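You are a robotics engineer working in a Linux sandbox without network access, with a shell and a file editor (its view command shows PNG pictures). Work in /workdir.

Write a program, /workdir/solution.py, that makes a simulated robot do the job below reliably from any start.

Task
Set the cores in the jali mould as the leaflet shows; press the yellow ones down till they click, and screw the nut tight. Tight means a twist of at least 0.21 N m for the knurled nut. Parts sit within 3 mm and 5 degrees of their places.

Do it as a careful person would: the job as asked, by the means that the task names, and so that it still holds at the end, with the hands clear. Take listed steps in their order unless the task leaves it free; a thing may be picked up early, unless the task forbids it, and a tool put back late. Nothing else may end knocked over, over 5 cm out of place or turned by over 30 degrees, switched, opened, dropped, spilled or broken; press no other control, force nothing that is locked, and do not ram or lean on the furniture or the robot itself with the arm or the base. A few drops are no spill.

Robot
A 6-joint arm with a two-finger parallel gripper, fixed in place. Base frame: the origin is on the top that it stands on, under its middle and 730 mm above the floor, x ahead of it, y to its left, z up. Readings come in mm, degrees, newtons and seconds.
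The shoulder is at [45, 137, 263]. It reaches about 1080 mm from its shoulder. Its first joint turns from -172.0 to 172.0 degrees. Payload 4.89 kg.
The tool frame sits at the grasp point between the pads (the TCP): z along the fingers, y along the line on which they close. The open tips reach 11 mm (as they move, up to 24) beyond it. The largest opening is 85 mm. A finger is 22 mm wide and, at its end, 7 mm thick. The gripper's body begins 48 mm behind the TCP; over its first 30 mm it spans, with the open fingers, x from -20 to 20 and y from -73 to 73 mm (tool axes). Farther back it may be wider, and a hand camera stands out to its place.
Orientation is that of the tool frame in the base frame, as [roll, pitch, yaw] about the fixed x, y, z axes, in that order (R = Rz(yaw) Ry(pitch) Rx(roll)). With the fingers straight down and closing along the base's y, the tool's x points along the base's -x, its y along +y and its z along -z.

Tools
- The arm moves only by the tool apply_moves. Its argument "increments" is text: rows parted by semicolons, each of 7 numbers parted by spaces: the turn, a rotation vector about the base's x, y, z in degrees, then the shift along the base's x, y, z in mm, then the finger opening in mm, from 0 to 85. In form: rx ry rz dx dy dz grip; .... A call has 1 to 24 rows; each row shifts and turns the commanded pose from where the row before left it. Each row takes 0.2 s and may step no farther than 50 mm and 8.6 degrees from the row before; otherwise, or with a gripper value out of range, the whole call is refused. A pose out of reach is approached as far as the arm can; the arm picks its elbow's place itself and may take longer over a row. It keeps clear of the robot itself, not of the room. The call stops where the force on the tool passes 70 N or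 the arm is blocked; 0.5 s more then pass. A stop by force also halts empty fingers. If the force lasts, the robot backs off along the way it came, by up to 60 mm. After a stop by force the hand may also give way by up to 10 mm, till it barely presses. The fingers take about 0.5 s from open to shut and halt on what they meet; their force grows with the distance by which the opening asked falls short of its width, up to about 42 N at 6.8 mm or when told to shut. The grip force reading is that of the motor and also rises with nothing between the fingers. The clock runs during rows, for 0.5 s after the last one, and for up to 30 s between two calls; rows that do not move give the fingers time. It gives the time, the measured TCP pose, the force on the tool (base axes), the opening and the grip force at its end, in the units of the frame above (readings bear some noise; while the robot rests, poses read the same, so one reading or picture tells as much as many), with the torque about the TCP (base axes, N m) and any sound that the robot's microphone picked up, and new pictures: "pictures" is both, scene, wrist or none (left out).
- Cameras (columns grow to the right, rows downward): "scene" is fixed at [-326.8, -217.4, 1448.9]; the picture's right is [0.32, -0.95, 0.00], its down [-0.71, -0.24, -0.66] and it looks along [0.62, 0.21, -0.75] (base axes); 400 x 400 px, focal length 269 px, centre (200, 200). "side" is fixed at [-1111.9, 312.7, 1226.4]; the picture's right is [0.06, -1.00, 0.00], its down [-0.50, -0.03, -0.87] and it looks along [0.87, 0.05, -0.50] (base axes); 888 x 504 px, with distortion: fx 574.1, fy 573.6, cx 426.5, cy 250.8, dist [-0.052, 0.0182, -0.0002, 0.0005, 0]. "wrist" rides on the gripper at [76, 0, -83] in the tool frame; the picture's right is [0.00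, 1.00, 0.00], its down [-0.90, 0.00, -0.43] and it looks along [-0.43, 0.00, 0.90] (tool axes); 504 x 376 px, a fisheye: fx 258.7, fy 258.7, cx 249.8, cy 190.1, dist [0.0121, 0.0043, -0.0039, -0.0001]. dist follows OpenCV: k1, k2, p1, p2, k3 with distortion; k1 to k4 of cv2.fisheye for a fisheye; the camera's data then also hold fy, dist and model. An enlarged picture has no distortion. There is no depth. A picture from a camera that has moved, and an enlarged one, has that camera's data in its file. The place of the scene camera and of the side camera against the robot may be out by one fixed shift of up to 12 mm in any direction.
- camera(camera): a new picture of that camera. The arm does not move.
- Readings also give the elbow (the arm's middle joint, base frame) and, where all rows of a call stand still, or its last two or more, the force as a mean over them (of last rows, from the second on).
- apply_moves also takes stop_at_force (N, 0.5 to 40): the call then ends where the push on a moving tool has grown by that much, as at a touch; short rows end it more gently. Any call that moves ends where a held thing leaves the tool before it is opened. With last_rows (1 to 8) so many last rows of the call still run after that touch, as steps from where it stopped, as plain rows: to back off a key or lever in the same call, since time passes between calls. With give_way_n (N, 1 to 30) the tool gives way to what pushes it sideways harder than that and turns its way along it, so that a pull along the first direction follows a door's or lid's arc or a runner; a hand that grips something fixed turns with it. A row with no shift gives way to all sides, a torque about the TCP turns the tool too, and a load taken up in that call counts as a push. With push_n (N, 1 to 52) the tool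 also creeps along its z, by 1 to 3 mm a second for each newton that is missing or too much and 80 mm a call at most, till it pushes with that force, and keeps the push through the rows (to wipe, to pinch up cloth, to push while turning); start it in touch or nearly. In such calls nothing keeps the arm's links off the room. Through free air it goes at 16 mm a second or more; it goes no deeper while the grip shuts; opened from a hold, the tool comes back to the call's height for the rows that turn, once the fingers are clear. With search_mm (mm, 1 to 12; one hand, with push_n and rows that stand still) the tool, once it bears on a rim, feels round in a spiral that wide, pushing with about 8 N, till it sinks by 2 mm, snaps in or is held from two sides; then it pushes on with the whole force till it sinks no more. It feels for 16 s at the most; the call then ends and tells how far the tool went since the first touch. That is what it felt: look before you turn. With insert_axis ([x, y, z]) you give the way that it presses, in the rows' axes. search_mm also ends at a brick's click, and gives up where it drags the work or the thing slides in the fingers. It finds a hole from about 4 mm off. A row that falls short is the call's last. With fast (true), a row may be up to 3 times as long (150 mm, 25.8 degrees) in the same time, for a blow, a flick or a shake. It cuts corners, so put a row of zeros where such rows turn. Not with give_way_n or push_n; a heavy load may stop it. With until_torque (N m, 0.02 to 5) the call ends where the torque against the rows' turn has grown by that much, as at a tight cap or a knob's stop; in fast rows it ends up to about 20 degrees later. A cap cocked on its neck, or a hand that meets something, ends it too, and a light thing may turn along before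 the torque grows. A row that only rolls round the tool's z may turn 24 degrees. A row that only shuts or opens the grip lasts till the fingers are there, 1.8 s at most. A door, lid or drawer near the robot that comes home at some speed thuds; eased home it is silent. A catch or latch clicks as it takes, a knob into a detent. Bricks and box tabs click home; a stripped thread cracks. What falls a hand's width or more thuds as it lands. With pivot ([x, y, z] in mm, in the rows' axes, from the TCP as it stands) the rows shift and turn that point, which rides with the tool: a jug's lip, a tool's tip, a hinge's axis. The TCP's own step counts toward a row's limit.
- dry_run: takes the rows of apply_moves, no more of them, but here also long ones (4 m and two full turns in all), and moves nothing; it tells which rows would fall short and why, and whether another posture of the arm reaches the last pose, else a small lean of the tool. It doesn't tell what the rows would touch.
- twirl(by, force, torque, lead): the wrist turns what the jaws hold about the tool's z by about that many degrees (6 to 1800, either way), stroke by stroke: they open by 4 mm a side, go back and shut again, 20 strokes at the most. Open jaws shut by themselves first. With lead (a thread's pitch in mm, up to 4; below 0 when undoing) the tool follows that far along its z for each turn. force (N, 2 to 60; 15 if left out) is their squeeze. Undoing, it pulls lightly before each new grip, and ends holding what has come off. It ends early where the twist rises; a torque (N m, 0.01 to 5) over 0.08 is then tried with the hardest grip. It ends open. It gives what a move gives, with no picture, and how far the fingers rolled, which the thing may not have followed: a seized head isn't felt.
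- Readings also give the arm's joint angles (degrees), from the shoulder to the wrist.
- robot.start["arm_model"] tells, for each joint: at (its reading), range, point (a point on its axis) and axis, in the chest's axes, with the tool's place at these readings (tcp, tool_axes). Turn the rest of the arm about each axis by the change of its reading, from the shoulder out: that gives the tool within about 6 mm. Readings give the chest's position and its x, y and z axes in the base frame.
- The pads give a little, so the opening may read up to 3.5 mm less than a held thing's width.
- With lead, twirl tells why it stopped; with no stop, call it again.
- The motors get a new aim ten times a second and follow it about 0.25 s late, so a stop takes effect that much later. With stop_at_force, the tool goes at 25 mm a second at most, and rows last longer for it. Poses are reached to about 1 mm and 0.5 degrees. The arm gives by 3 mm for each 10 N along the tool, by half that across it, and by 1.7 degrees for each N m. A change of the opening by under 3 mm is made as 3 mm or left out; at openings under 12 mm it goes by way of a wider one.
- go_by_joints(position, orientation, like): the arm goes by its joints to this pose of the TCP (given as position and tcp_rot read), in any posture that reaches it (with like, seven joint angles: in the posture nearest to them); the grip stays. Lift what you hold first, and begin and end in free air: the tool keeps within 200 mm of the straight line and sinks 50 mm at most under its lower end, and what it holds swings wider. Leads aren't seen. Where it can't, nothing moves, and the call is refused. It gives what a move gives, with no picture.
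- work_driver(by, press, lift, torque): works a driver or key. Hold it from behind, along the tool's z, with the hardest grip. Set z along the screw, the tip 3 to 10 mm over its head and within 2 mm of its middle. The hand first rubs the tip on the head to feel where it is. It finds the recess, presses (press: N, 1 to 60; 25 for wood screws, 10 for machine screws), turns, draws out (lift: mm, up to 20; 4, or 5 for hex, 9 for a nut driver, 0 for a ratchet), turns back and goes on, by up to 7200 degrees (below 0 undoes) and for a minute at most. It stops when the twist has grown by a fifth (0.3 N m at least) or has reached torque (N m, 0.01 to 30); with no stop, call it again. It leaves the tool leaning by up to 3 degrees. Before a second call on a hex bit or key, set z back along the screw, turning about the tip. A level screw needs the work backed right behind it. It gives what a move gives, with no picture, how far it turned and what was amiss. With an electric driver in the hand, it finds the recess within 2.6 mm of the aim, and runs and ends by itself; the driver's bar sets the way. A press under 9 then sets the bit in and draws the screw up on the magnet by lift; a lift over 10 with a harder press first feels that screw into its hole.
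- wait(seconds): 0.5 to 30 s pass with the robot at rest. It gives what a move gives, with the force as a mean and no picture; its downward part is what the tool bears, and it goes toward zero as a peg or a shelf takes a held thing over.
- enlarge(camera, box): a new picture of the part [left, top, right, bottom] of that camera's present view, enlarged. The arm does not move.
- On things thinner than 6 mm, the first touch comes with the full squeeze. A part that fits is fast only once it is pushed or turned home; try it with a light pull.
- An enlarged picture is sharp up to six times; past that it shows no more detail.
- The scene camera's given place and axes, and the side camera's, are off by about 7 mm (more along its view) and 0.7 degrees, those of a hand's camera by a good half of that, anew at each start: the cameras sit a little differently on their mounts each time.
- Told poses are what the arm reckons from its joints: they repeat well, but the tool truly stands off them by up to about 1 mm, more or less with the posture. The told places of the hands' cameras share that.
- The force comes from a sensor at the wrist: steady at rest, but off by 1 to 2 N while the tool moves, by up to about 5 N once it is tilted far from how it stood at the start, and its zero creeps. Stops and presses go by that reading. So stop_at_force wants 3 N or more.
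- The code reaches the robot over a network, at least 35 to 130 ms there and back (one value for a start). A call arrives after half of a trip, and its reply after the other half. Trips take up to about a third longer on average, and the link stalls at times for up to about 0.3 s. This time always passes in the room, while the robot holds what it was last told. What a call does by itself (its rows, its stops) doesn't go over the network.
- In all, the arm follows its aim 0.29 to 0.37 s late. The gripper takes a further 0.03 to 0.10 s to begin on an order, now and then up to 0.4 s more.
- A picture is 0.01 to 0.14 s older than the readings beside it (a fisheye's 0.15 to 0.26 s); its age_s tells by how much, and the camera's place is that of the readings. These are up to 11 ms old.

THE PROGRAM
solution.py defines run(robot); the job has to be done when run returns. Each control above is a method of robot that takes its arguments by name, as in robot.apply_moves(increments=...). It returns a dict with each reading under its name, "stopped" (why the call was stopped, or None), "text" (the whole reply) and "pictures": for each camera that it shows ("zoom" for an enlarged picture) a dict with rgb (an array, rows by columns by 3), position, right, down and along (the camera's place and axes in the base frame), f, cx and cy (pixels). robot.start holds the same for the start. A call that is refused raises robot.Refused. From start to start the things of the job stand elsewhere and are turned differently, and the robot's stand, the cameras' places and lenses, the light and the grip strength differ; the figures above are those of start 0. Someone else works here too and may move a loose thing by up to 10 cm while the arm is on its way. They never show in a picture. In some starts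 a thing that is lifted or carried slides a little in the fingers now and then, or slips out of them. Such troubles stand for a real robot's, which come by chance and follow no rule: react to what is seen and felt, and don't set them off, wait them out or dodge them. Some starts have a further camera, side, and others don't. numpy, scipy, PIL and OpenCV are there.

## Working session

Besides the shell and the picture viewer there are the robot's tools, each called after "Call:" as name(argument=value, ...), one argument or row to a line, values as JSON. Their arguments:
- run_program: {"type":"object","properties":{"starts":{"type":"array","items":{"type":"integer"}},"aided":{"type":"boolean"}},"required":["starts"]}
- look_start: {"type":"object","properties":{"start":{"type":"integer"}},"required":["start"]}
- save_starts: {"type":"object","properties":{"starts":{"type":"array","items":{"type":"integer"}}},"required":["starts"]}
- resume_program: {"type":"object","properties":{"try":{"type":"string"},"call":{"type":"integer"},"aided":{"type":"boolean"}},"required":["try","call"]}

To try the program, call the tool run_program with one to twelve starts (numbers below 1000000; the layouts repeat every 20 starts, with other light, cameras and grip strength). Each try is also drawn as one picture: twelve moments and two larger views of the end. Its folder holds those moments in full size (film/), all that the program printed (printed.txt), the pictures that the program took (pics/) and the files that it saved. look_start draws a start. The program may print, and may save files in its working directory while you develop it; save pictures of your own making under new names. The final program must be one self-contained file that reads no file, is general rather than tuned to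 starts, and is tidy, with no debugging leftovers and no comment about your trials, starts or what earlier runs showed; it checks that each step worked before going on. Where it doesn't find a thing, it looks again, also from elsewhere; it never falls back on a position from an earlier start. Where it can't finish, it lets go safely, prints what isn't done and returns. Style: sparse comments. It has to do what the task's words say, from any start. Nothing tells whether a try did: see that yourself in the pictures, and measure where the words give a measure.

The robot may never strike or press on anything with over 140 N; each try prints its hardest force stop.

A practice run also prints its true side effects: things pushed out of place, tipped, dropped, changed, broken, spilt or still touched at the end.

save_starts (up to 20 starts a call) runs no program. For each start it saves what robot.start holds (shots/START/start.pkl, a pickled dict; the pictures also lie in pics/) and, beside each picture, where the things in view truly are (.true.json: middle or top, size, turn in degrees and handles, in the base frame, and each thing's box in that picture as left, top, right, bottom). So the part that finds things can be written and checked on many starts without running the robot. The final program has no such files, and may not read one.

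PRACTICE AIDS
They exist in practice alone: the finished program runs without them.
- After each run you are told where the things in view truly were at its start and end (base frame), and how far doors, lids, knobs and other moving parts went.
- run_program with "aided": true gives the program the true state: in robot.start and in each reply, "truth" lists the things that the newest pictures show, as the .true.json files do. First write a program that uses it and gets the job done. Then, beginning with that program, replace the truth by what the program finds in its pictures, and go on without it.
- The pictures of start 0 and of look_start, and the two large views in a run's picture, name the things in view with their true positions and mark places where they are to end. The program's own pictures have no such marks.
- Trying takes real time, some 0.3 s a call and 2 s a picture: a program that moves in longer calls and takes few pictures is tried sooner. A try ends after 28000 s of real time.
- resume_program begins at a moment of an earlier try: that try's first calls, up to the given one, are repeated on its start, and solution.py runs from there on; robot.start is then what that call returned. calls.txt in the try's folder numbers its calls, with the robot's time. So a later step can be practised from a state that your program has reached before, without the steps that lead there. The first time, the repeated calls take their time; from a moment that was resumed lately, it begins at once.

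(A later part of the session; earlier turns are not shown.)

```bash
cd /workdir; cat dev/p3_vision.py dev/p4_arm.py
```

```text
# ---------------------------------------------------------------- pictures

GAMMA = 2.2


def chroma(rgb):
    logs = np.log(np.asarray(rgb, np.float32) + 8)
    return logs[..., [0, 2]] - logs[..., [1, 1]]


def sample(image, uv):
    uv = np.asarray(uv, np.float32)
    return cv2.remap(image, uv[..., 0], uv[..., 1], cv2.INTER_LINEAR, borderMode=cv2.BORDER_REPLICATE)


class View:
    """A picture with its camera's pose and the pose and opening of the hand that took it."""

    def __init__(self, picture, tool, mount, width, table_tint):
        self.rgb = np.asarray(picture['rgb'], np.float32)
        self.grey, self.light = self.rgb.mean(2), (self.rgb / 255) ** GAMMA
        self.size = np.array(self.grey.shape[::-1])
        self.f = np.array([picture['f'], picture.get('fy', picture['f'])])
        self.centre = np.array([picture['cx'], picture['cy']]) - 0.5
        self.fisheye = picture['dist'] if picture.get('model') == 'fisheye' else None
        self.tool, self.camera = tool, tool @ mount
        self.hand = [(tool, s) for s in hand_solids(width)]
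        self.table_tint = table_tint
        self._tinted = {}

    @property
    def eye(self):
        return self.camera[:3, 3]

    def _bent(self, angle):
        return angle * np.polyval([*self.fisheye[::-1], 1], angle ** 2)

    def project(self, P, camera=None):
        v = apply(inv(self.camera if camera is None else camera), P)
        if self.fisheye is None:
            return v[..., :2] / np.maximum(v[..., 2:], 1e-3) * self.f + self.centre
        angle = np.minimum(np.arctan2(norm(v[..., :2]), v[..., 2]), 1.5)
        return unit(v[..., :2]) * self._bent(angle)[..., None] * self.f + self.centre

    def ray(self, uv):
        xy = (np.asarray(uv, float) - self.centre) / self.f
        if self.fisheye is None:
            return self.camera[:3, :3] @ unit([*xy, 1])
        angle = np.interp(norm(xy), self._bent(np.linspace(0, 1.5, 150)), np.linspace(0, 1.5, 150))
        return self.camera[:3, :3] @ [*(unit(xy) * np.sin(angle)), np.cos(angle)]

    def inside(self, uv, border=3):
        ok = ((uv >= border) & (uv < self.size - border - 1)).all(-1)
        return ok if self.fisheye is None else ok & (norm((uv - self.centre) / self.f) < 1.02)

    def pixel(self, P):
        """The size of a pixel at a point."""
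        return norm(P - self.eye) / self.f[0]

    def hidden(self, P, solids=(), grown=1.0):
        out = np.zeros(len(P), bool)
        if len(P) == 0:
            return out
        rays = unit(P - self.eye)
        for T, s in [*self.hand, *solids]:
            to = apply(T, s.middle) - self.eye
            near = ~out & (norm(np.cross(rays, to)) < s.radius + 3 * grown)
            if near.any():
                back = inv(T)
                out[near] = s.hides(apply(back, P[near]), apply(back, self.eye), grown)
        return out

    def shows(self, P, solids=()):
        return self.inside(self.project(P)) & ~self.hidden(P, solids)

    def tinted(self, tint):
        """For each pixel, from 0 to 1, how much it has the tint."""
        if tint not in self._tinted:
            c = chroma(cv2.GaussianBlur(self.rgb, (0, 0), 0.6)) - self.table_tint
            way = np.array(tint) / np.dot(tint, tint)
            along, across = c @ way, np.abs(c @ [way[1], -way[0]])
            level = along - 1.5 * np.maximum(across - 0.12 - 0.15 * along, 0)
            self._tinted[tint] = np.clip((level - 0.15) / 0.7, 0, 1).astype(np.float32)
        return self._tinted[tint]


# ---------------------------------------------------------------- fitting outlines

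@dataclass
class Match:
    """Edge points of a model and the picture's edges nearest to them."""
    view: View
    points: np.ndarray
    normals: np.ndarray
    targets: np.ndarray
    weights: np.ndarray
    lengths: np.ndarray
    pixel: float
    tolerances: np.ndarray

    def misses(self, T, camera=None):
        uv = self.view.project(apply(T, self.points), camera)
        return ((uv - self.targets) * self.normals).sum(1) * self.pixel


def match_edges(view, shape, T, reach, covers=()):
    P, tangents, outward, lengths, sorts = shape.edges(apply(inv(T), view.eye))
    uv = view.project(apply(T, P))
    step = (view.project(apply(T, P + 0.1 * tangents)) - uv) * 10
    along = unit(step)
    normals = np.c_[along[:, 1], -along[:, 0]]
    normals *= np.where(((view.project(apply(T, P + 0.1 * outward)) - uv) * normals).sum(1) < 0, -1, 1)[:, None]
    pixel = view.pixel(apply(T, shape.middle))
    keep = view.inside(uv) & ((sorts != CREASE) | (reach < 1.2))
    keep[keep] = ~view.hidden(apply(T, P[keep]), covers, 0.7 + 0.5 * pixel)
    if not keep.any():
        return None
    lengths = (lengths * np.minimum(norm(step) * pixel, 1))[keep]
    P, uv, along, normals, sorts = P[keep], uv[keep], along[keep], normals[keep], sorts[keep, None]

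    span = max(reach / pixel, 2.5)
    spacing = max(0.5, span / 24)
    lag = max(1, int(round(1.5 / spacing)))
    count = int(np.ceil(span / spacing)) + 2 * lag + 1
    offsets = np.arange(-count, count + 1) * spacing
    line = uv[:, None] + normals[:, None] * offsets[:, None]

    def slope(image):
        values = sum(sample(image, line + along[:, None] * s) for s in (-1.5, 0, 1.5)) / 3
        return values[:, 2 * lag:] - values[:, :-2 * lag], values[:, 2 * lag:] + values[:, :-2 * lag]

    change, level = slope(view.rgb)
    level = level.mean(2) + 30
    brighter, contrast = 2 * change.mean(2) / level, 2 * norm(change) / np.sqrt(3) / level
    strength = np.where(sorts == DARK_INSIDE, brighter, np.where(sorts == LIGHT_INSIDE, -brighter, 0.0)) / 0.35
    if shape.tint:
        fading = -slope(view.tinted(shape.tint))[0]
        strength = np.where(sorts == OUTLINE, 1.5 * fading + contrast * np.where(fading > -0.02, 2.5, 0), strength)
        strength = np.where(sorts == CREASE, np.abs(brighter) / 0.2, strength)
    offsets = offsets[lag:-lag]
    peaks = (strength >= np.roll(strength, 1, 1)) & (strength > np.roll(strength, -1, 1))
    favour = np.clip(strength, 0, 1.5) * np.exp(-0.7 * (offsets / span) ** 2) * peaks * (np.abs(offsets) < span)
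    rows, best = np.arange(len(P)), favour.argmax(1)
    weights = np.clip((strength[rows, best] - 0.15) / 0.5, 0, 1) * (favour.max(1) > 0) * lengths

    # Blur spreads light evenly, so an edge is placed on linear values. In wide views shading blurs into it.
    steep = norm(slope(view.light)[0])
    steepest = 1 + (steep * (np.abs(offsets - offsets[best, None]) < (lag + 0.5) * spacing))[:, 1:-1].argmax(1)
    before, top, after = (steep[rows, steepest + k] for k in (-1, 0, 1))
    found = offsets[steepest] + spacing * np.clip((after - before) / np.maximum(4 * top - 2 * (before + after), 1e-9), -1, 1)
    doubt = (offsets[best] - found) / 2 * bool(shape.tint and view.fisheye is not None)
    return Match(view, P, normals, uv + normals * (found + doubt)[:, None], weights,
                 lengths * np.where(sorts[:, 0] == CREASE, 0.4, 1), pixel, 0.25 + pixel * (0.65 + np.abs(doubt)))


FREE = np.eye(6)
RESTING = FREE[[0, 1, 5]]


def fit_pose(views, shape, T, reach, freedom=FREE, covers=()):
    """Refines a pose along the rows of `freedom` (shift, turn).

    Returns it, the share of the model's edges that were found, and the length of those in view.
    """
    finest = max(0.5, min(v.pixel(apply(T, shape.middle)) for v in views))
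    reaches = [r for r in (reach, reach, reach * 0.7, reach * 0.5, reach * 0.3, reach * 0.2) if r > finest] + [finest] * 3
    for r in reaches:
        matches = [m for m in (match_edges(v, shape, T, r, covers) for v in views) if m]
        if not matches:
            return T, 0.0, 0.0
        weights = np.concatenate([m.weights / max(m.pixel, 0.2) ** 2 for m in matches])
        scale = np.concatenate([np.full(len(m.points), max(0.3 * r, 0.6 * m.pixel)) for m in matches])

        def misses(x):
            moved = nudged(T, x @ freedom, shape.middle)
            return np.concatenate([m.misses(moved) for m in matches])

        x, each = np.zeros(len(freedom)), np.eye(len(freedom))
        start = misses(x)
        J = np.column_stack([(misses(e * 0.01) - start) / 0.01 for e in each])
        for _ in range(6):
            w = weights / (1 + ((start + J @ x) / scale) ** 2) ** 1.5
            x = -np.linalg.solve(J.T * w @ J + 0.15 * each, J.T * w @ start)
        T = nudged(T, x @ freedom, shape.middle)
    seen = sum(m.lengths.sum() for m in matches)
    hit = sum(np.minimum(2 * m.weights, m.lengths)[np.abs(m.misses(T)) < m.tolerances].sum() for m in matches)
    return T, hit / max(seen, 1e-6), seen / len(views)


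# ---------------------------------------------------------------- the arm

SHOULDER = np.array([60.0, 0, 263])
UPPER_ARM, FOREARM, SIDESTEP, WRIST, HAND = 425.0, 392.0, 134.0, 100.0, 242.0
JOINT_LOW = np.array([-165, -60, 12, -55, 14, -168])
JOINT_HIGH = np.array([165, 100, 154, 262, 166, 168])


def arm_axes(q1):
    c, s = np.cos(q1), np.sin(q1)
    return np.stack([c, s, 0 * c], -1), np.stack([-s, c, 0 * c], -1)


def joints_at(T):
    """Joint angles for tool poses, elbow up; NaN where there are none."""
    x, z = T[..., :3, 0], T[..., :3, 2]
    P = T[..., :3, 3] - HAND * z - SHOULDER
    with np.errstate(invalid='ignore', divide='ignore'):
        q1 = np.arctan2(P[..., 1], P[..., 0]) - np.arcsin(SIDESTEP / norm(P[..., :2]))
        out, side = arm_axes(q1)
        link = unit(np.cross(z, side))
        a, b = dot(P - WRIST * link, out), (P - WRIST * link)[..., 2]
        q3 = np.arccos((a * a + b * b - UPPER_ARM ** 2 - FOREARM ** 2) / (2 * UPPER_ARM * FOREARM))
        q2 = np.arctan2(a, b) - np.arctan2(FOREARM * np.sin(q3), UPPER_ARM + FOREARM * np.cos(q3))
        q4 = q2 + q3 - np.arctan2(-link[..., 2], dot(link, out))
        q6 = np.arctan2(dot(np.cross(x, link), z), -dot(link, x))
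        return np.degrees(np.stack([q1, q2, q3, q4, np.arccos(dot(z, side)), q6], -1))


def arm_at(q):
    """Tool poses for joint angles, and the ends of the arm's links."""
    q1, q2, q3, q4, q5, q6 = np.moveaxis(np.radians(q), -1, 0)[..., None]
    out, side = arm_axes(q1[..., 0])
    elbow = SHOULDER + UPPER_ARM * (np.sin(q2) * out + np.cos(q2) * EZ)
    wrist = elbow + FOREARM * (np.sin(q2 + q3) * out + np.cos(q2 + q3) * EZ)
    link = np.cos(q2 + q3 - q4) * out - np.sin(q2 + q3 - q4) * EZ
    z = np.cos(q5) * side - np.sin(q5) * np.cross(link, side)
    x = -np.cos(q6) * link - np.sin(q6) * np.cross(z, link)
    knee = wrist + SIDESTEP * side
    root = knee + WRIST * link
    T = np.zeros(x.shape[:-1] + (4, 4))
    T[..., :3, :], T[..., 3, 3] = np.stack([x, np.cross(z, x), z, root + HAND * z], -1), 1
    links = [(SHOULDER + 138 * side, elbow + 138 * side, 62, 8), (elbow + 138 * side, elbow, 64, 3),
             (elbow, wrist, 46, 10), (wrist - 10 * side, knee, 46, 4), (knee - 15 * link, root, 46, 4),
             (root - 15 * z, root + 60 * z, 46, 3)]
    return T, links


def joint_room(q):
    """Degrees to the nearest joint limit; negative where out of reach."""
    return np.nan_to_num(np.minimum(q - JOINT_LOW, JOINT_HIGH - q).min(-1), nan=-99)


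TOUCH = 'as much as was asked'


class Trouble(Exception):
    """A step did not work out."""


class Arm:
    """Sends rows and keeps track of the commanded pose."""

    def __init__(self, robot):
        self.robot, self.sounds = robot, ''
        self.read(robot.start)
        self.aim, self.opening = self.tool, 85.0

    def read(self, reply):
        self.reply = reply
        self.tool = pose(Rotation.from_euler('xyz', reply['tcp_rot'], degrees=True).as_matrix(), reply['position'])
        self.force = np.array(reply.get('mean force') or reply['wrist_force'], float)
        self.width = reply['grip_width']
        self.sounds += str(reply.get('heard') or '')

    def steps(self, poses, step, pitch):
        """Rows through the poses, each with the commanded pose that it leaves."""
        out, now = [], self.aim
        for A, B in zip([self.aim, *poses], poses):
            distance, angle = apart(A, B)
            count = int(np.ceil(max(distance / step, angle / pitch, 1e-3)))
            for k in range(1, count + 1):
                T = blend(A, B, k / count)
                row = np.r_[turn_of(T[:3, :3] @ now[:3, :3].T).round(2), (T[:3, 3] - now[:3, 3]).round(1)]
                now = pose(turn(row[:3]) @ now[:3, :3], now[:3, 3] + row[3:])
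                out.append((row, now))
        return out

    def text(self, rows):
        return '; '.join(' '.join('%.2f' % v for v in (*row, self.opening)) for row, _ in rows)

    def move(self, poses, step=45.0, pitch=8.0, settle=0, **options):
        """Goes through the poses. Returns why it stopped short, or None."""
        rows = self.steps(list(poses), step, pitch)
        rows += [(np.zeros(6), rows[-1][1] if rows else self.aim)] * settle
        for k in range(0, len(rows), 24):
            start, end = self.aim, rows[k:k + 24][-1][1]
            self.read(self.robot.apply_moves(increments=self.text(rows[k:k + 24]), **options))
            stopped = self.reply['stopped']
            if stopped and TOUCH in stopped:
                way = unit(end[:3, 3] - start[:3, 3])
                self.aim = shift(way * (way @ (self.tool[:3, 3] - start[:3, 3]))) @ start
            else:
                self.aim = self.tool if stopped else end
            if stopped:
                return stopped
        return None

    def feel(self, force, radius):
        """Pushes straight down and feels round for a hole."""
        self.read(self.robot.apply_moves(increments=self.text([(np.zeros(6), None)] * 3), push_n=force,
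                                         search_mm=radius, insert_axis=[0, 0, -1]))
        self.aim = self.tool

    def set_opening(self, opening, settle=1):
        self.opening = float(np.clip(opening, 0, 85))
        self.move([], settle=settle)


class Eye:
    """The wrist camera. Its mount is refined once the mould has been seen from several sides."""

    def __init__(self, arm):
        self.arm, self.lens = arm, arm.robot.start['pictures']['wrist']
        self.told_mount = inv(arm.tool) @ self.told(self.lens)
        self.mount, self.table_tint = self.told_mount, np.zeros(2)

    @staticmethod
    def told(picture):
        axes = Rotation.from_matrix(np.c_[picture['right'], picture['down'], picture['along']])
        return pose(axes.as_matrix(), picture['position'])

    def view(self, picture):
        tool = pose(self.told(picture)[:3, :3] @ self.told_mount[:3, :3].T, self.arm.tool[:3, 3])
        return View(picture, tool, self.mount, self.arm.width, self.table_tint)

    def wide(self):
        return self.view(self.arm.robot.camera(camera='wrist')['pictures']['wrist'])

    def zoom(self, points, border=6.0):
        lens = View(self.lens, self.arm.tool, self.mount, self.arm.width, self.table_tint)
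        uv = lens.project(points)
        middle = np.clip((uv.min(0) + uv.max(0)) / 2, 30, lens.size - 30)
        half = max(30, np.ptp(uv, axis=0).max() / 2 + border / lens.pixel(points.mean(0)))
        part = np.r_[np.maximum(middle - half, 0), np.minimum(middle + half, lens.size)]
        return self.view(self.arm.robot.enlarge(camera='wrist', box=[int(v) for v in part])['pictures']['zoom'])

    def facing(self, target, distance, R, squint=-0.3):
        """The tool pose with these axes from which the camera sees the target clear of the fingers."""
        return pose(R, target - R @ (unit([squint, 0, 1]) * distance + self.mount[:3, 3]))

    def calibrate(self, views, mould, others=()):
        """Fits mount and mould pose together to views from different sides."""
        for reach in (4, 2, 1):
            matches = [match_edges(v, MOULD, fit_pose([v], MOULD, mould, reach)[0], 0.5) for v in views]
            mount = self.mount

            def misses(x):
                T, X = nudged(mould, x[6:], MOULD.middle), mount @ pose(turn(x[3:6]), x[:3])
                edges = [m.misses(T, m.view.tool @ X) * np.sqrt(m.weights / 100) for m in matches]
                return np.concatenate([*edges, 0.04 * x[:3], 0.3 * x[3:6], [3 * T[2, 3]], 100 * T[:2, 2]])

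            x = least_squares(misses, np.zeros(12), loss='soft_l1', f_scale=0.1).x
            mould, self.mount = nudged(mould, x[6:], MOULD.middle), mount @ pose(turn(x[3:6]), x[:3])
            for v in (*views, *others):
                v.camera = v.tool @ self.mount
        return mould
```

```bash
cd /workdir; cat dev/p5_find.py dev/p6_scene.py
```

```text
# ---------------------------------------------------------------- finding things

class Chart:
    """A picture laid onto a level square above the table."""

    def __init__(self, view, middle, half, step, height):
        self.view, self.step, self.height = view, step, height
        self.corner = np.asarray(middle[:2]) - half
        x, y = np.meshgrid(*(c + np.arange(0, 2 * half, step) for c in self.corner))
        self.points = np.stack([x, y, np.full(x.shape, float(height))], -1)
        self.uv = view.project(self.points)
        self.valid = view.inside(self.uv)

    def of(self, image):
        return sample(image, self.uv)

    def cells(self, P):
        """Where points appear on the chart."""
        eye = self.view.eye
        return (eye[:2] + (P - eye)[:, :2] * (eye[2] - self.height) / np.maximum(eye[2] - P[:, 2:], 5)
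                - self.corner) / self.step

    def covered(self, solids):
        out = np.zeros(self.valid.shape, np.uint8)
        for T, s in solids:
            outline = cv2.convexHull(np.round(self.cells(apply(T, s.corners)) * 8).astype(np.int32))
            cv2.fillConvexPoly(out, outline, 1, shift=3)
        return out


def grown(mask, cells):
    size = 2 * int(round(cells)) + 1
    return cv2.dilate(mask.astype(np.uint8), cv2.getStructuringElement(cv2.MORPH_ELLIPSE, (size, size)))


def mould_guesses(view, yaws=range(0, 90, 6), taken=()):
    """Likely poses of the mould, best first; `taken` are the seats whose marks are covered."""
    chart = Chart(view, view.eye, 810, 3.0, FLOOR)
    grey = np.log(chart.of(view.grey) + 10)
    grey[~chart.valid] = np.median(grey[chart.valid])
    guesses = []
    for yaw in yaws:
        pattern, weight = np.zeros((2, 141, 141), np.float32)

        def paint(image, outline, value):
            cells = apply(flat(0, 0, yaw), outline)[:, :2] / chart.step + 70
            cv2.fillConvexPoly(image, np.round(cells * 8).astype(np.int32), value, shift=3)

        paint(weight, SQUARE * (FLANGE + 9), 1)
        pattern += weight
        paint(pattern, SQUARE * FLANGE, 0)
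        for seat, mark in MOULD.marks.items():
            paint(*((weight, mark, 0) if seat in taken else (pattern, mark, 1)))
        score = np.nan_to_num(cv2.matchTemplate(grey, pattern, cv2.TM_CCOEFF_NORMED, mask=weight), posinf=0, neginf=0)
        row, column = np.unravel_index(np.where(score < 1, score, 0).argmax(), score.shape)
        guesses.append((score[row, column], flat(*chart.points[row + 70, column + 70, :2], yaw)))
    return [T for _, T in sorted(guesses, key=lambda g: -g[0])]


def leaflet_guesses(views, mould):
    """Likely poses of the leaflet, from long edges on the table that are bright on their far side."""
    x, y = np.meshgrid(np.arange(-480, 481, 10.0), np.arange(150, 520, 3.0))
    guesses = []
    for yaw in np.arange(0, 360, 2):
        P = apply(flat(*mould[:2, 3], yaw), np.stack([x, y, np.full(x.shape, 5.0)], -1))
        rise = np.zeros((len(x) - 2, x.shape[1]))
        for view in views:
            uv = view.project(P)
            grey = np.log(sample(view.grey, uv) + 10)
            rise += np.clip((grey[2:] - grey[:-2]) / 0.15, 0, 1) * view.inside(uv)[1:-1]
        score = cv2.blur(rise, (43, 1), borderType=cv2.BORDER_CONSTANT)
        row, column = np.unravel_index(score.argmax(), score.shape)
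        guesses.append((score[row, column], flat(*P[row + 1, column, :2], yaw)))
    return [T for _, T in sorted(guesses, key=lambda g: -g[0])]


def table_tint(views, mould):
    around = np.vstack([np.c_[ring(r, 90) + mould[:2, 3], np.zeros(90)] for r in range(205, 300, 10)])
    return np.median(np.vstack([chroma(sample(v.rgb, v.project(around[v.shows(around)])[None]))[0] for v in views]), 0)


def stains(view, tint, solids):
    """Places on the table where the picture has a tint that the known solids do not explain."""
    chart = Chart(view, view.eye, 1.6 * view.eye[2], 3.0, 0)
    mask = (chart.of(view.tinted(tint)) > 0.55) & chart.valid
    mask[mask] = ~view.hidden(chart.points[mask], solids, 3 + 1.3 * view.eye[2] / view.f[0])
    mask = cv2.morphologyEx(mask.astype(np.uint8), cv2.MORPH_OPEN, np.ones((3, 3), np.uint8))
    _, _, sizes, centres = cv2.connectedComponentsWithStats(mask)
    areas = sizes[:, cv2.CC_STAT_AREA] * chart.step ** 2
    return [np.r_[chart.corner + centres[k] * chart.step, 0] for k in np.argsort(-areas) if k and 200 < areas[k] < 30000]


def resting_guesses(view, kinds, spot, solids):
    """Parts resting near a stain, ranked by how well their silhouettes match the tint."""
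    chart = Chart(view, spot, 170, 2.0, 0)
    colour = chart.of(view.tinted(kinds[0].tint))
    weight = chart.valid * np.where(view.hidden(chart.points.reshape(-1, 3), solids), 0.15, 1).reshape(colour.shape)
    filled, spilt = (np.float32(weight * v) for v in (2 * np.minimum(colour / 0.7, 1) - 1, colour))
    guesses = []
    for kind in kinds:
        for T in kind.resting_poses():
            middle = apply(T, kind.middle)
            scale = 1 - middle[2] / view.eye[2]
            T = shift([*(view.eye + (spot - view.eye) * scale - middle)[:2], 0]) @ T
            shape = chart.covered(Part(kind, T).solids)
            left, top, width, height = cv2.boundingRect(grown(shape, 3))
            inside, rim = (np.float32(m[top:top + height, left:left + width]) for m in (shape, grown(shape, 3) - shape))
            score = cv2.matchTemplate(filled, inside, cv2.TM_CCORR) - cv2.matchTemplate(spilt, rim, cv2.TM_CCORR)
            rows, columns = np.indices(score.shape)
            score[np.hypot(rows - top, columns - left) > 25] = -np.inf
            row, column = np.unravel_index(score.argmax(), score.shape)
            moved = np.array([column - left, row - top, 0]) * chart.step * scale
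            guesses.append((score[row, column] * (1.03 if T[2, 2] > 0.9 else 1), Part(kind, shift(moved) @ T)))
    guesses.sort(key=lambda g: -g[0])
    out = []
    for score, part in guesses:
        distinct = all(np.any(np.greater(apart(part.pose, other.pose), (15, 25))) for other in out)
        if len(out) < 5 and distinct and score > 0.75 * guesses[0][0]:
            out.append(part)
    return out


def colouring(views, part, covers):
    """The share of a part that the best view shows, and the share of what shows that has its tint."""
    P = apply(part.pose, part.kind.inner)
    shown = [v.shows(P, covers) for v in views]
    tinted = sum((sample(v.tinted(part.kind.tint), v.project(P)[None])[0] > 0.35)[s].sum() for v, s in zip(views, shown))
    return max(s.mean() for s in shown), tinted / max(np.sum(shown), 1)


def fit_part(views, part, reach, covers, freedom=RESTING):
    T, quality, _ = fit_pose(views, part.kind, part.pose, reach, freedom, covers)
    part = Part(part.kind, T, blur=min(v.pixel(T[:3, 3]) for v in views))
    shown, tinted = colouring(views, part, covers)
    part.quality = quality * np.clip(4 * tinted - 2.6, 0, 1) * min(1, shown / 0.6)
    return part


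class Scene:
    """What is known of the work place."""

    def __init__(self):
        self.mould = self.leaflet = None
        self.loose, self.seated, self.table_points = [], [], []

    def seat(self, kind, k):
        return self.mould @ kind.seats[k]

    def free_seats(self, kind):
        return [k for k in range(len(kind.seats)) if (kind, k) not in self.seated]

    def parts(self):
        return self.loose + [Part(kind, self.seat(kind, k)) for kind, k in self.seated]

    def count(self, kind):
        return sum(part.kind is kind for part in self.parts())

    def solids(self, *without):
        out = [(np.eye(4), s) for s in ROBOT_STAND]
        if self.mould is not None:
            out += [(self.mould, s) for s in (*MOULD.walls, MOULD.stud)]
        if self.leaflet is not None:
            out.append((self.leaflet, LEAFLET.stand))
        return out + [s for part in self.parts() if part not in without for s in part.solids]

    def obstacles(self, *without):
        out = self.solids(*without)
        if self.mould is not None:
            out += [(self.mould, s) for s in (MOULD.plate, *MOULD.pins)]
        if self.leaflet is not None:
            out.append((self.leaflet, LEAFLET.room_wall))
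        return out

    @contextmanager
    def without(self, part):
        loose, self.loose = self.loose, [p for p in self.loose if p is not part]
        try:
            yield
        finally:
            self.loose = loose

    def possible(self, part):
        near = norm(part.middle - self.mould[:3, 3]) < 700 and norm(part.middle - SHOULDER) < 1150
        return near and part.quality > 0.55

    def notice(self, views, in_hand=()):
        """Brings the list of loose parts up to date with wide views; `in_hand` are solids in the fingers."""
        for part in list(self.loose):
            covers, blur = [*self.solids(part), *in_hand], min(v.pixel(part.middle) for v in views)
            shown, tinted = colouring(views, part, covers)
            if shown > 0.3 and tinted < 0.5 and any(norm(part.middle - v.eye) < 1.9 * v.eye[2] for v in views):
                self.loose.remove(part)
            elif shown > 0.7 and blur < max(part.blur, 1.3):
                again = fit_part(views, part, 4, covers)
                if again.quality > 0.6 and (blur < part.blur or apart(again.pose, part.pose)[0] > 3):
                    part.pose, part.quality, part.blur = again.pose, again.quality, blur
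                elif again.quality < 0.6:
                    part.quality = again.quality
        for view, kinds in itertools.product(views, ([PETAL], [FAN], [CENTRE], [ROUND, NUT])):
            tried = []
            while len(tried) < 10:
                solids = [*self.solids(), *in_hand]
                spots = [p for p in stains(view, kinds[0].tint, solids) if all(norm(p - q) > 12 for q in tried)]
                if not spots:
                    break
                tried.append(spots[0])
                self.admit(views, resting_guesses(view, kinds, spots[0], solids), in_hand)

    def admit(self, views, guesses, in_hand=()):
        """Fits the guesses and keeps the best, in place of any poorer parts where it lies."""
        found = []
        for guess in guesses:
            rivals = [p for p in self.loose if p.overlaps(guess)]
            found.append(fit_part(views, guess, min(6, 10 * views[0].pixel(guess.middle)), [*self.solids(*rivals), *in_hand]))
        best = max(found, key=lambda p: p.quality + 0.07 * p.blur * (p.pose[2, 2] > 0.9), default=None)
        if best is None or not self.possible(best):
            return None
        rivals = [p for p in self.loose if p.overlaps(best)]
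        if any(p.quality >= best.quality for p in rivals):
            return None
        self.loose = [p for p in self.loose if p not in rivals] + [best]
        return best
```

```bash
cd /workdir; cat dev/p7_plan.py
```

```text
# ---------------------------------------------------------------- planning

HOVER, TRAVEL_HEIGHT, SPARE_OPENING, AMPLE = 70.0, 66.0, 16, 10.0


@dataclass(eq=False)
class Grasp:
    """The tool's pose in a part's frame."""
    pose: np.ndarray
    width: int
    cost: float


def axial_grasps(width, lowest, cost, steepest=90, step=15, first=0):
    """Grasps across a part's axis, with the pads' lowest corner at a given height on it."""
    out = []
    for tilt, shallow in itertools.product(range(-steepest, steepest + 1, 15), (0, 4.5)):
        R, a = turn(EY * -tilt) @ downward(0), np.radians(abs(tilt))
        tip = [np.sign(tilt) * (19 * abs(tilt) / 90 - 11 - shallow + 11 * np.cos(a)), 0, lowest + 11 * np.sin(a)]
        if abs(tilt) > 20 or not shallow:
            out += [Grasp(flat(0, 0, azimuth) @ pose(R, tip - R[:, 2] * tip_reach(width)), width, cost + shallow)
                    for azimuth in range(first, 360, step)]
    return out


def body_grasps(width, cost):
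    """Grasps of a round core by its body: from the knob's side, from the base's side, and end to end."""
    from_knob = axial_grasps(width, 12, cost)
    flip = pose(turn(EY * 180), EZ * BODY)
    return from_knob + [Grasp(flip @ g.pose, width, g.cost + 5) for g in from_knob]


def end_grasps(length, cost):
    return [Grasp(flat(0, 0, azimuth, length / 2) @ pose(turn(EX * side), (0, 0, 0)) @ shift(EZ * (4 - tip_reach(length))),
                  length, cost) for azimuth in range(0, 360, 15) for side in (-90, 90)]


GRASPS = {CENTRE: body_grasps(48, 0) + axial_grasps(26, BODY + 2, 4) + end_grasps(52, 10),
          NUT: axial_grasps(29, 3.5, 0, 60, 30, 15),
          ROUND: axial_grasps(14, BODY + 2, 0, 0) + body_grasps(24, 8) + axial_grasps(14, BODY + 2, 20) + end_grasps(58, 18),
          PETAL: axial_grasps(14, BODY + 2, 0),
          FAN: axial_grasps(14, BODY + 2, 0)}


def clearances(tools, opening, solids, load=None):
    """For each tool pose: the gap between robot or load and the solids, and their height over the table."""
    balls = hand_spheres(opening)
    if load is not None:
        balls = np.r_[balls, np.c_[load, np.zeros(len(load))]]
    P, radii = [balls[:, :3] @ tools[:, :3, :3].transpose(0, 2, 1) + tools[:, None, :3, 3]], [balls[:, 3]]
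    joints = joints_at(tools)
    for a, b, radius, count in arm_at(np.nan_to_num(joints))[1]:
        P.append(a[:, None] + (b - a)[:, None] * np.linspace(0, 1, count)[:, None])
        radii.append(np.full(count, radius))
    P = np.concatenate(P, 1)
    radii = np.broadcast_to(np.concatenate(radii), P.shape[:2])
    gaps = np.full(radii.shape, AMPLE)
    for T, s in solids:
        away = P - apply(T, s.middle)
        near = np.einsum('...i,...i', away, away) < (s.radius + radii + AMPLE) ** 2
        if near.any():
            gaps[near] = np.minimum(gaps[near], s.distance(apply(inv(T), P[near])) - radii[near])
    return np.where(joint_room(joints) > 0, gaps.min(1), -99), (P[..., 2] - radii).min(1)


@dataclass
class Move:
    """Where a part goes next: onto seat number `seat`, or onto the table if that is None."""
    cost: float
    goal: np.ndarray
    seat: int
    grasp: Grasp = None


class Planner:
    def __init__(self, scene, arm):
        self.scene, self.arm = scene, arm

    def costs(self, tools, opening, solids, steepest=66):
        """How awkward it is to come straight down to each tool pose; infinite where it cannot be done."""
        joints, lean = joints_at(tools), angle_between(tools[:, :3, 2], -EZ)
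        room = joint_room(joints)
        out = np.full(len(tools), np.inf)
        ok = np.flatnonzero((room > 0) & (lean < steepest))
        for height in (0, HOVER, 20, 45):
            if len(ok):
                gap, low = clearances(raised(tools[ok], height), opening, solids)
                out[ok] = np.fmax(3 * (AMPLE - gap), out[ok] if height else 0)
                out[ok[(gap < 2) | (low < 1.8)]] = np.inf
                ok = ok[np.isfinite(out[ok])]
        turning = np.abs(joints - joints_at(self.arm.aim)) @ [0.03, 0.03, 0.03, 0.03, 0.03, 0.04]
        out[ok] += (0.1 * lean + lean ** 2 / 250 + 60 * np.abs(tools[:, 2, 1]) + 1.2 * np.maximum(15 - room, 0) + turning)[ok]
        return out

    def grasps(self, part):
        """The feasible grasps of a part, cheapest first."""
        out = []
        for width, group in itertools.groupby(GRASPS[part.kind], lambda g: g.width):
            group = list(group)
            tools = part.pose @ np.array([g.pose for g in group])
            costs = self.costs(tools, width + SPARE_OPENING, self.scene.obstacles(part))
            ok = np.flatnonzero(np.isfinite(costs))
            if len(ok):
                free = (clearances(tools[ok], width + SPARE_OPENING, part.solids)[0] > 1)
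                free &= clearances(tools[ok], width, [])[1] > 1.8
                camera_height = unit((tools[ok] @ [81, 0, -100, 1])[:, :3] + EZ * HOVER - part.middle)[:, 2]
                costs[ok] += 15 * (1 - camera_height)
                out += [(costs[k] + group[k].cost, group[k]) for k in ok[free]]
        return sorted(out, key=lambda g: g[0])

    def spots(self, part):
        """Free places on the table within easy reach, nearest first."""
        hull = Convex([(*p[:2], z) for p in self.scene.table_points for z in (-99, 99)])
        P = np.mgrid[-900:901:20, -900:901:20, 3:4].reshape(3, -1).T.astype(float)
        P = P[(np.abs(norm((P - SHOULDER)[:, :2]) - 570) < 210) & (hull.distance(P) < -part.kind.radius / 2)]
        gaps = np.min([s.distance(apply(inv(T), P + EZ * z)) for T, s in self.scene.obstacles(part) for z in (0, 20)], 0)
        gaps -= part.kind.radius
        costs = 0.02 * norm(P - part.middle) + 0.01 * norm(P - self.scene.mould[:3, 3]) + 0.3 * np.maximum(45 - gaps, 0)
        out = []
        for k in np.argsort(costs):
            if gaps[k] > 12 and len(out) < 10 and all(norm(P[k] - other) > 50 for _, other in out):
                out.append((costs[k], P[k]))
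        return out

    def goals(self, part, moves):
        """Where a part might go if it is to be seated in so many moves."""
        kind = part.kind
        if moves == 1:
            return [Move(0.03 * norm(self.scene.seat(kind, k)[:3, 3] - part.middle),
                         self.scene.seat(kind, k) @ flat(0, 0, yaw), k)
                    for k in self.scene.free_seats(kind) for yaw in np.arange(0, 360, kind.period or 15)]
        return [Move(cost, shift([*(spot - apply(T, kind.middle))[:2], 0]) @ T, None)
                for cost, spot in self.spots(part) for rest in (kind.rests if moves > 2 else kind.rests[:1])
                for T in (flat(0, 0, yaw) @ rest for yaw in range(0, 360, 20))]

    def put(self, part, grasp, moves, goals):
        """The best of the goals for a part in this grasp from which the further moves can be made."""
        kind, costs = part.kind, np.array([g.cost for g in goals])
        if not goals:
            return None
        poses = np.array([g.goal for g in goals])
        if not kind.period and moves > 2:
            across = grasp.pose[:3, 1] - EZ * grasp.pose[2, 1] + 0.3 * grasp.pose[:3, 0] * abs(grasp.pose[2, 1])
            poses = np.concatenate([poses @ flat(0, 0, spin - heading(across)) for spin in (0, 90, 180, 270)])
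            goals, costs = goals * 4, np.tile(costs, 4)
        costs = costs + self.costs(poses @ grasp.pose, grasp.width + SPARE_OPENING, self.scene.obstacles(part),
                                   12 if moves == 1 else 66)
        for k in np.argsort(costs)[:20 if moves > 2 else 2]:
            if np.isfinite(costs[k]) and (moves == 1 or self.pick(Part(kind, poses[k]), moves - 1, part, 1)):
                return Move(costs[k], poses[k], goals[k].seat, grasp)
        return None

    def pick(self, part, moves, standing_for=None, enough=6):
        """The best first of so many moves that seat a part, or None."""
        with self.scene.without(standing_for):
            grasps, found = self.grasps(part), []
            if moves < 3:
                grasps = [g for g in grasps if angle_between(g[1].pose[:3, 2], -EZ) < (5, 66)[moves - 1]]
            goals = self.goals(part, moves) if grasps else []
            for cost, grasp in grasps[:40]:
                move = self.put(part, grasp, moves, goals)
                if move:
                    move.cost += cost
                    found.append(move)
                if len(found) >= enough:
                    break
        return min(found, key=lambda m: m.cost, default=None)

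    def route(self, goal, opening, load=None):
        """Tool poses from here to the goal: up, across by the joints, and down."""
        start, solids = self.arm.aim, self.scene.obstacles()
        for level, pull in itertools.product((0, 150, 180, 220, 280, 360, 450), (0, 0.8, -0.8)):
            A, B = (shift((EZ - pull * bearing(heading(T[:3, 3] - SHOULDER))) * max(0, level - T[2, 3])) @ T
                    for T in (start, goal))
            joints = joints_at(np.array([A, B]))
            if np.isnan(joints).any():
                continue
            across = arm_at(np.linspace(*joints, 61))[0]
            distance = norm(np.diff(across[:, :3, 3], axis=0)).max() * 60
            angle = max(apart(a, b)[1] for a, b in zip(across[::6], across[6::6])) * 10
            count = int(max(distance / 42, angle / 7.5)) + 1
            path = np.array([*(blend(start, A, s) for s in np.linspace(0, 1, 20)), *across,
                             *(blend(B, goal, s) for s in np.linspace(0, 1, 20))])
            gap, low = clearances(path, opening, solids, load)
            for end in (0, -1):
                leeway = 0.2 * norm(path[:, :3, 3] - path[end, :3, 3]) - 1
                gap = gap + np.maximum(AMPLE - max(gap[end], -9) - leeway, 0)
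                low = low + np.maximum(TRAVEL_HEIGHT - low[end] - leeway, 0)
            if gap.min() > AMPLE - 1 and low[20:81].min() > TRAVEL_HEIGHT - 1:
                steps = arm_at(np.linspace(*joints, count + 1))[0][1:-1]
                return [A] * bool(level > start[2, 3]) + [*steps, B] + [goal] * bool(level > goal[2, 3])
        raise Trouble('no clear way for the arm')

    def viewpoint(self, eye, target, distance):
        """A handy tool pose from which the camera sees the target."""
        out = heading(target - SHOULDER)
        tools = np.array([eye.facing(target, distance, downward(yaw, lean, out), -0.25)
                          for yaw in range(0, 360, 30) for lean in (0, 20, -20, 40, -40)])
        costs = self.costs(tools, 85, self.scene.obstacles()) + 99 * (clearances(tools, 85, [])[1] < TRAVEL_HEIGHT)
        if costs.min() >= 99:
            raise Trouble('no place to look from')
        return tools[costs.argmin()]
```

```bash
cd /workdir; cat dev/p8_job.py dev/d_log.py
```

```text
# ---------------------------------------------------------------- the job

STIFFNESS = 2.65
TIGHT = 0.3


class Job:
    def __init__(self, robot):
        self.robot, self.arm, self.scene = robot, Arm(robot), Scene()
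        self.eye, self.planner = Eye(self.arm), Planner(self.scene, self.arm)
        self.kind = self.grasp = None

    # -------- moving

    @property
    def held(self):
        return Part(self.kind, self.arm.tool @ inv(self.grasp.pose))

    def travel(self, goal, opening=85):
        if self.kind:
            path = self.planner.route(goal, self.grasp.width, apply(inv(self.grasp.pose), self.kind.skin))
        else:
            path = self.planner.route(goal, max(opening, round(self.arm.width)))
            self.arm.opening = opening
        self.glide(path, 45)

    def glide(self, path, step=20, settle=3):
        stopped = self.arm.move(path, step, settle=settle)
        if stopped:
            raise Trouble(stopped)
        if np.any(np.greater(apart(self.arm.tool, self.arm.aim), (1.5, 1))):
            self.arm.aim = self.arm.tool

    def lower(self, goal, step, force):
        """Goes down till the goal or a touch. Returns whether it touched."""
        stopped = self.arm.move([goal], step, stop_at_force=force)
        if stopped and TOUCH not in stopped:
            raise Trouble(stopped)
        return bool(stopped)

    def rise(self, height=HOVER):
        self.glide([raised(self.arm.aim, height)])

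    def let_go(self):
        self.arm.set_opening(self.grasp.width + SPARE_OPENING - 2, 2)
        self.kind = None
        self.rise()

    # -------- looking

    def scan_poses(self):
        here = raised(self.arm.aim, max(0, 400 - self.arm.aim[2, 3]))
        out = heading(here[:3, 3] - SHOULDER)
        for yaw in (0, 110, -110):
            yield pose(downward(out + yaw), here[:3, 3])
        for swing in (-50, 50, -100, 100):
            yield pose(downward(out + swing), SHOULDER + 400 * bearing(out + swing) + EZ * 170)

    def sight_mould(self, view, **known):
        fits = [fit_pose([view], MOULD, fit_pose([view], MOULD, T, 10, RESTING)[0], 4, FREE, self.covers())
                for T in mould_guesses(view, **known)[:3]]
        T, quality, _ = max(fits, key=lambda f: f[1])
        return flat(*T[:2, 3], heading(T[:3, 0])) if quality > 0.45 else None

    def covers(self):
        return [s for part in self.scene.parts() + ([self.held] if self.kind else []) for s in part.solids]

    def find_mould(self):
        self.scene.mould = self.sight_mould(self.eye.view(self.eye.lens))
        self.rise(max(0, 370 - self.arm.aim[2, 3]))
        for tool in list(self.scan_poses()):
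            if self.scene.mould is None:
                with suppress(Trouble):
                    self.travel(tool)
                    self.scene.mould = self.sight_mould(self.eye.wide())
        if self.scene.mould is None:
            raise Trouble('the mould was not found')

    def circle_mould(self, stations, wide=None):
        """Enlarged views of the mould from stations (yaw, lean, distance) that can be reached."""
        middle, views = self.scene.mould[:3, 3], []
        out = heading(middle - SHOULDER)
        for yaw, lean, distance in stations:
            with suppress(Trouble):
                self.travel(self.eye.facing(middle, distance, downward(out + yaw, lean, out), -0.2))
                views.append(self.eye.zoom(apply(self.scene.mould, MOULD.plate.corners)))
                if wide is not None:
                    wide.append(self.eye.wide())
        return views

    def survey(self):
        scene, eye, wide = self.scene, self.eye, []
        self.find_mould()
        close = self.circle_mould([(yaw, 0, 470) for yaw in (-150, -60, 30, 120)], wide)
        if len(close) < 2:
            raise Trouble('the mould is out of reach')
        scene.mould = eye.calibrate(close, fit_pose(close, MOULD, scene.mould, 15, RESTING)[0], wide)
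        self.find_leaflet(wide)
        close += self.circle_mould([(95, 25, 300), (-15, 25, 300), (-125, 0, 240)])
        scene.mould = eye.calibrate(close, scene.mould, wide)
        if fit_pose(close, MOULD, scene.mould, 1, RESTING)[1] < 0.6:
            raise Trouble('the mould cannot be made out')
        eye.table_tint[:] = table_tint(wide, scene.mould)
        scene.notice(wide)
        self.explore(lambda: all(scene.count(kind) >= len(kind.seats) for kind in LEAFLET_ORDER))
        scene.table_points = [*apply(scene.mould, MOULD.plate.corners), *(p.middle for p in scene.loose)]

    def find_leaflet(self, views):
        fits = [fit_pose(views, LEAFLET, T, 30, RESTING) for T in leaflet_guesses(views, self.scene.mould)[:5]]
        T, quality, seen = max(fits, key=lambda f: f[1])
        if quality > 0.7 and seen > 200:
            self.scene.leaflet = T

    def look_around(self):
        view = self.eye.wide()
        self.scene.notice([view], self.held.solids if self.kind else ())
        return view

    def explore(self, enough, first=()):
        """Looks at given places and then all round the mould till there is enough."""
        middle = self.scene.mould[:3, 3]
        around = [middle + 330 * bearing(heading(middle - SHOULDER) + a) for a in (0, -45, 45, 90, 135, 180, -135, -90)]
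        for target in [*first, *around, middle]:
            if enough():
                return
            with suppress(Trouble):
                self.travel(self.planner.viewpoint(self.eye, target, 380))
                self.look_around()

    def examine(self, part):
        """Looks closely at the place of a loose part. Returns what lies there now, or None."""
        self.look_around()
        part = min(self.scene.loose, key=lambda p: norm(p.middle - part.middle) + 99 * (p.kind is not part.kind), default=None)
        if part is None or norm(part.middle - self.arm.tool[:3, 3]) > HOVER + 90:
            return None
        view = self.eye.zoom(part.corners, 12)
        self.scene.loose.remove(part)
        ground = view.eye + (part.middle - view.eye) * view.eye[2] / (view.eye - part.middle)[2]
        kinds = [ROUND, NUT] if part.kind in (ROUND, NUT) else [part.kind]
        return self.scene.admit([view], [part, *resting_guesses(view, kinds, ground, self.scene.solids())])

    def check_grip(self):
        """Measures how the part lies in the fingers. Returns whether it has slid."""
        part, tool = self.held, self.arm.tool
        view = self.eye.zoom(part.corners, 12)
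        x, y, z = tool[:3, :3].T
        sliding = np.array([[*x, 0, 0, 0], [*z, 0, 0, 0], [0, 0, 0, *y], [0, 0, 0, *part.pose[:3, 2]]])
        sliding = sliding if self.kind.period else sliding[:3]
        best = fit_part([view], part, 3, (), sliding)
        if best.quality < 0.75:
            pad = tool @ shift(EZ * (tip_reach(self.grasp.width) - 6))
            guesses = [raised(pad @ pose(turn(EY * tilt)) @ inv(pad) @ part.pose, -drop)
                       for drop in (0, 5, 10) for tilt in (0, -12, 12, -25, 25)]
            best = max([best] + [fit_part([view], Part(self.kind, T), 5, (), sliding) for T in guesses], key=lambda p: p.quality)
        note('grip', self.kind.name, best.quality, inv(view.tool)[:3, :3] @ (best.pose - part.pose)[:3, 3], turn_of(inv(part.pose) @ best.pose))
        if best.quality < 0.45:
            raise Trouble('the %s cannot be seen in the fingers' % self.kind.name)
        slid = norm(best.corners - part.corners).max() > 1.5
        if slid:
            self.grasp = Grasp(inv(best.pose) @ view.tool, self.grasp.width, 0)
        return slid

    # -------- taking a part

    def choose(self, kind):
        parts = sorted((p for p in self.scene.loose if p.kind is kind), key=lambda p: norm(p.middle - self.arm.aim[:3, 3]))
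        for moves, part in itertools.product((1, 2, 3, 4), parts):
            move = self.planner.pick(part, moves)
            if move:
                return part, move.grasp
        raise Trouble('no %s can be taken' % kind.name)

    def take(self, kind):
        fresh = None
        for _ in range(8):
            self.explore(lambda: any(p.kind is kind for p in self.scene.loose), [self.arm.aim[:3, 3] * [1, 1, 0]])
            part, grasp = self.choose(kind)
            tool = part.pose @ grasp.pose
            if part is fresh and np.all(np.less(apart(raised(tool, HOVER), self.arm.aim), (15, 20))):
                return self.grip(part, grasp)
            self.travel(raised(tool, HOVER), grasp.width + SPARE_OPENING)
            fresh = self.examine(part)
            note('examined', kind.name, part.middle, fresh and (fresh.middle, fresh.quality), grasp.width)
        raise Trouble('no %s can be made out' % kind.name)

    def grip(self, part, grasp):
        arm, tool = self.arm, part.pose @ grasp.pose
        arm.opening = grasp.width + SPARE_OPENING
        self.glide([raised(tool, HOVER - 10)], settle=0)
        if self.lower(tool, 5, 6):
            raise Trouble('the fingers touched something on the way to a %s' % part.kind.name)
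        arm.move([], settle=1)
        arm.set_opening(0, 2)
        note('gripped', arm.width, arm.tool[:3, 3] - tool[:3, 3], arm.force)
        if not -4 < arm.width - grasp.width < 2.5:
            raise Trouble('the fingers did not close on the %s' % part.kind.name)
        view = self.eye.zoom(part.corners, 10)
        centred = Part(part.kind, shift(tool[:3, 1] * dot(tool[:3, 1], (view.tool - tool)[:3, 3])) @ part.pose)
        seen = fit_part([view], centred, 3, self.scene.solids(part))
        note('shut', seen.quality, (seen.pose - centred.pose)[:3, 3], turn_of(inv(centred.pose) @ seen.pose))
        self.scene.loose.remove(part)
        self.kind, self.grasp = part.kind, Grasp(inv((seen if seen.quality > 0.6 else centred).pose) @ view.tool, grasp.width, 0)
        self.rise()

    # -------- putting it down

    def destination(self):
        part = self.held
        for moves in (1, 2, 3, 4):
            move = self.planner.put(part, self.grasp, moves, self.planner.goals(part, moves))
            if move:
                return move
        raise Trouble('there is no place for the %s' % self.kind.name)

    def deliver(self):
        checked = False
        for _ in range(6):
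            move = self.destination()
            entry = STUD_TOP if self.kind in (CENTRE, NUT) and move.seat is not None else PIN_TOP
            hover = raised(move.goal @ self.grasp.pose, max(HOVER + FLOOR, entry + 14) - move.goal[2, 3] * (move.seat is not None))
            if checked and np.all(np.less(apart(hover, self.arm.aim), (15, 20))):
                return self.stand(move.goal) if move.seat is None else self.seat(move, entry)
            self.travel(hover)
            self.check_grip()
            self.look_around()
            checked = True
        raise Trouble('the %s keeps sliding' % self.kind.name)

    def stand(self, goal):
        tool = goal @ self.grasp.pose
        self.glide([raised(tool, HOVER - 10)], settle=0)
        if not self.lower(raised(tool, 8), 5, 6):
            self.lower(raised(tool, -5), 1.5, 3)
        self.arm.move([], settle=1)
        part = self.held
        height = part.pose[2, 3] - goal[2, 3]
        note('stood', height, self.arm.force)
        if height > 6:
            raise Trouble('the %s met something above the table' % self.kind.name)
        self.let_go()
        self.scene.loose.append(Part(part.kind, raised(part.pose, -height)))

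    def seat(self, move, entry):
        kind, goal = self.kind, move.goal
        self.glide([raised(goal @ self.grasp.pose, self.held.pose[2, 3] - goal[2, 3] - 5)], settle=0)
        self.insert(goal, entry, {NUT: 11, ROUND: 4}.get(kind, 2.5))
        if kind is ROUND:
            self.press()
        if kind is NUT:
            self.screw(goal)
        self.let_go()
        view = self.eye.zoom(apply(goal, kind.corners), 10)
        part = fit_part([view], Part(kind, goal), 3, self.scene.solids(), FREE)
        off, tilt = norm(part.middle - apply(goal, kind.middle)), angle_between(part.pose[:3, 2], EZ)
        note('seated', kind.name, part.quality, part.middle - apply(goal, kind.middle), tilt)
        if part.quality > 0.5 and (off > 3.5 or tilt > 6):
            self.scene.loose.append(part)
            raise Trouble('the %s is not down' % kind.name)
        self.scene.seated.append((kind, move.seat))

    def insert(self, goal, entry, allowance):
        """Slides the held part down its pins, feeling for them where it catches."""
        arm, tool = self.arm, goal @ self.grasp.pose
        above = raised(tool, entry + 5 - goal[2, 3])
        if arm.aim[2, 3] > above[2, 3] and self.lower(above, 5, 6):
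            raise Trouble('the %s met something above its seat' % self.kind.name)
        arm.move([], settle=1)
        if norm((arm.tool - tool)[:2, 3]) > 0.9:
            arm.aim = arm.tool
            self.glide([above], settle=1)
        for _ in range(4):
            touched = self.lower(raised(arm.aim, goal[2, 3] - self.held.pose[2, 3] - 5), 2, 5)
            arm.move([], settle=2)
            height = self.held.pose[2, 3] - goal[2, 3]
            note('insert', touched, height, (self.held.pose - goal)[:2, 3], arm.force)
            if height < allowance:
                return
            arm.feel(8, 2)
            note('felt', self.held.pose[2, 3] - goal[2, 3], (self.held.pose - goal)[:2, 3], arm.force, arm.reply['stopped'])
        raise Trouble('the %s does not go down' % self.kind.name)

    def press(self):
        arm, start = self.arm, self.arm.aim
        for force in (18, 26, 34):
            if 'click' not in arm.sounds:
                arm.move([raised(start, -force / STIFFNESS)], 2, settle=2)
                note('press', arm.force, arm.tool[2, 3] - start[2, 3], arm.sounds)
        arm.move([raised(start, min(0, arm.tool[2, 3] - start[2, 3]) - 0.3)], 3, settle=1)
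        if 'click' not in arm.sounds:
            raise Trouble('the yellow core did not click')

    def screw(self, goal):
        arm = self.arm
        axis = self.held.pose[:3, 3]
        self.grasp = Grasp(None, 29, 0)
        arm.set_opening(43, 2)
        height = axis[2] + 5 + tip_reach(29)
        for _ in range(8):
            self.glide([pose(downward(heading(-arm.aim[:3, 0])), [*axis[:2], height])], settle=1)
            arm.read(self.robot.twirl(by=1800, force=15, torque=TIGHT, lead=1.25))
            arm.aim, arm.opening, height = arm.tool, 43, arm.tool[2, 3]
            note('twirl', arm.tool[:3, 3], arm.reply['stopped'], arm.reply.get('fingers rolled'))
            if arm.reply['stopped'] and self.tighten(pose(downward(heading(-arm.aim[:3, 0])), [*axis[:2], height])):
                return
        raise Trouble('the nut does not get tight')

    def tighten(self, tool):
        """Turns the nut on with the hardest grip. Returns whether the wrist felt it to be tight."""
        arm, twists = self.arm, []
        self.glide([tool], settle=1)
        zero = arm.reply['torque'][2]
        arm.set_opening(0, 2)
        for k in range(1, 16):
            arm.move([tool @ flat(0, 0, 1.2 * k)], settle=1)
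            twists.append(arm.reply['torque'][2] - zero)
            if len(twists) >= 4 and np.mean(twists[-4:]) > TIGHT + 0.05:
                break
        note('tighten', np.array(twists), arm.width)
        arm.set_opening(43, 2)
        return np.convolve(twists, np.full(4, 0.25), 'valid').max() > TIGHT - 0.02

    # -------- the whole

    def recover(self):
        arm = self.arm
        if self.kind and arm.width > self.grasp.width - 5:
            self.rise(max(0, HOVER + 20 - self.held.pose[2, 3]))
            return
        place = arm.tool[:3, 3] * [1, 1, 0]
        self.kind = None
        arm.set_opening(max(arm.width + 12, arm.opening), 2)
        self.rise(max(0, HOVER + 70 - arm.tool[2, 3]))
        self.travel(self.planner.viewpoint(self.eye, place, 300))
        self.look_around()

    def work(self):
        self.survey()
        for kind in LEAFLET_ORDER:
            troubles = 0
            while self.scene.free_seats(kind):
                try:
                    self.arm.sounds = ''
                    if not self.kind:
                        self.take(kind)
                    self.deliver()
                except Trouble as trouble:
                    note('TROUBLE', trouble, self.arm.tool[:3, 3], self.arm.width)
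                    troubles += 1
                    if troubles > 8:
                        raise
                    with suppress(Trouble):
                        self.recover()
        self.travel(self.planner.viewpoint(self.eye, self.scene.mould[:3, 3], 330))
        self.eye.zoom(apply(self.scene.mould, MOULD.plate.corners))


def run(robot):
    job = Job(robot)
    try:
        job.work()
    except Trouble as trouble:
        print('Not finished:', trouble)


# ---- practice only
import pickle, time, traceback
np.set_printoptions(precision=2, suppress=True, linewidth=200)
_job, _views, _lines = [], [], []
def note(*a):
    def f(x):
        if isinstance(x, (float, np.floating)): return '%.2f' % x
        if isinstance(x, tuple): return '(' + ' '.join(map(f, x)) + ')'
        return str(x)
    _lines.append('%6.1f v%d ' % (_job[0].arm.reply['t'], len(_views)) + ' '.join(map(f, a)))
_view = Eye.view
def _logged(self, picture):
    v = _view(self, picture); j = _job[0]; sc = j.scene
    _views.append(dict(jpg=cv2.imencode('.png', v.rgb.astype(np.uint8))[1] if False else None, name=picture.get('file'), f=v.f, centre=v.centre, tool=v.tool, mount=self.mount, width=self.arm.width,
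        fisheye=v.fisheye, tint=self.table_tint.copy(), mould=sc.mould, leaflet=sc.leaflet, loose=[(p.kind.name, p.pose, p.quality, p.blur) for p in sc.loose],
        seated=[(k.name, i) for k, i in sc.seated], held=j.kind and j.grasp.pose is not None and (j.kind.name, j.grasp.pose), t=self.arm.reply['t']))
    return v
Eye.view = _logged
_init = Job.__init__
def _jinit(self, robot): _job.append(self); _init(self, robot)
Job.__init__ = _jinit
_run = run
def run(robot):
    t0 = time.process_time()
    try:
        _run(robot)
    except Exception:
        _lines.append(traceback.format_exc()); print(traceback.format_exc()[-600:])
    finally:
        open('notes.txt', 'w').write('\n'.join(_lines) + '\n'); pickle.dump(_views, open('views.pkl', 'wb'))
        print('seated', len(_job[0].scene.seated), 't', _job[0].arm.reply['t'], 'cpu', round(time.process_time() - t0), 'troubles', sum('TROUBLE' in l for l in _lines))
```

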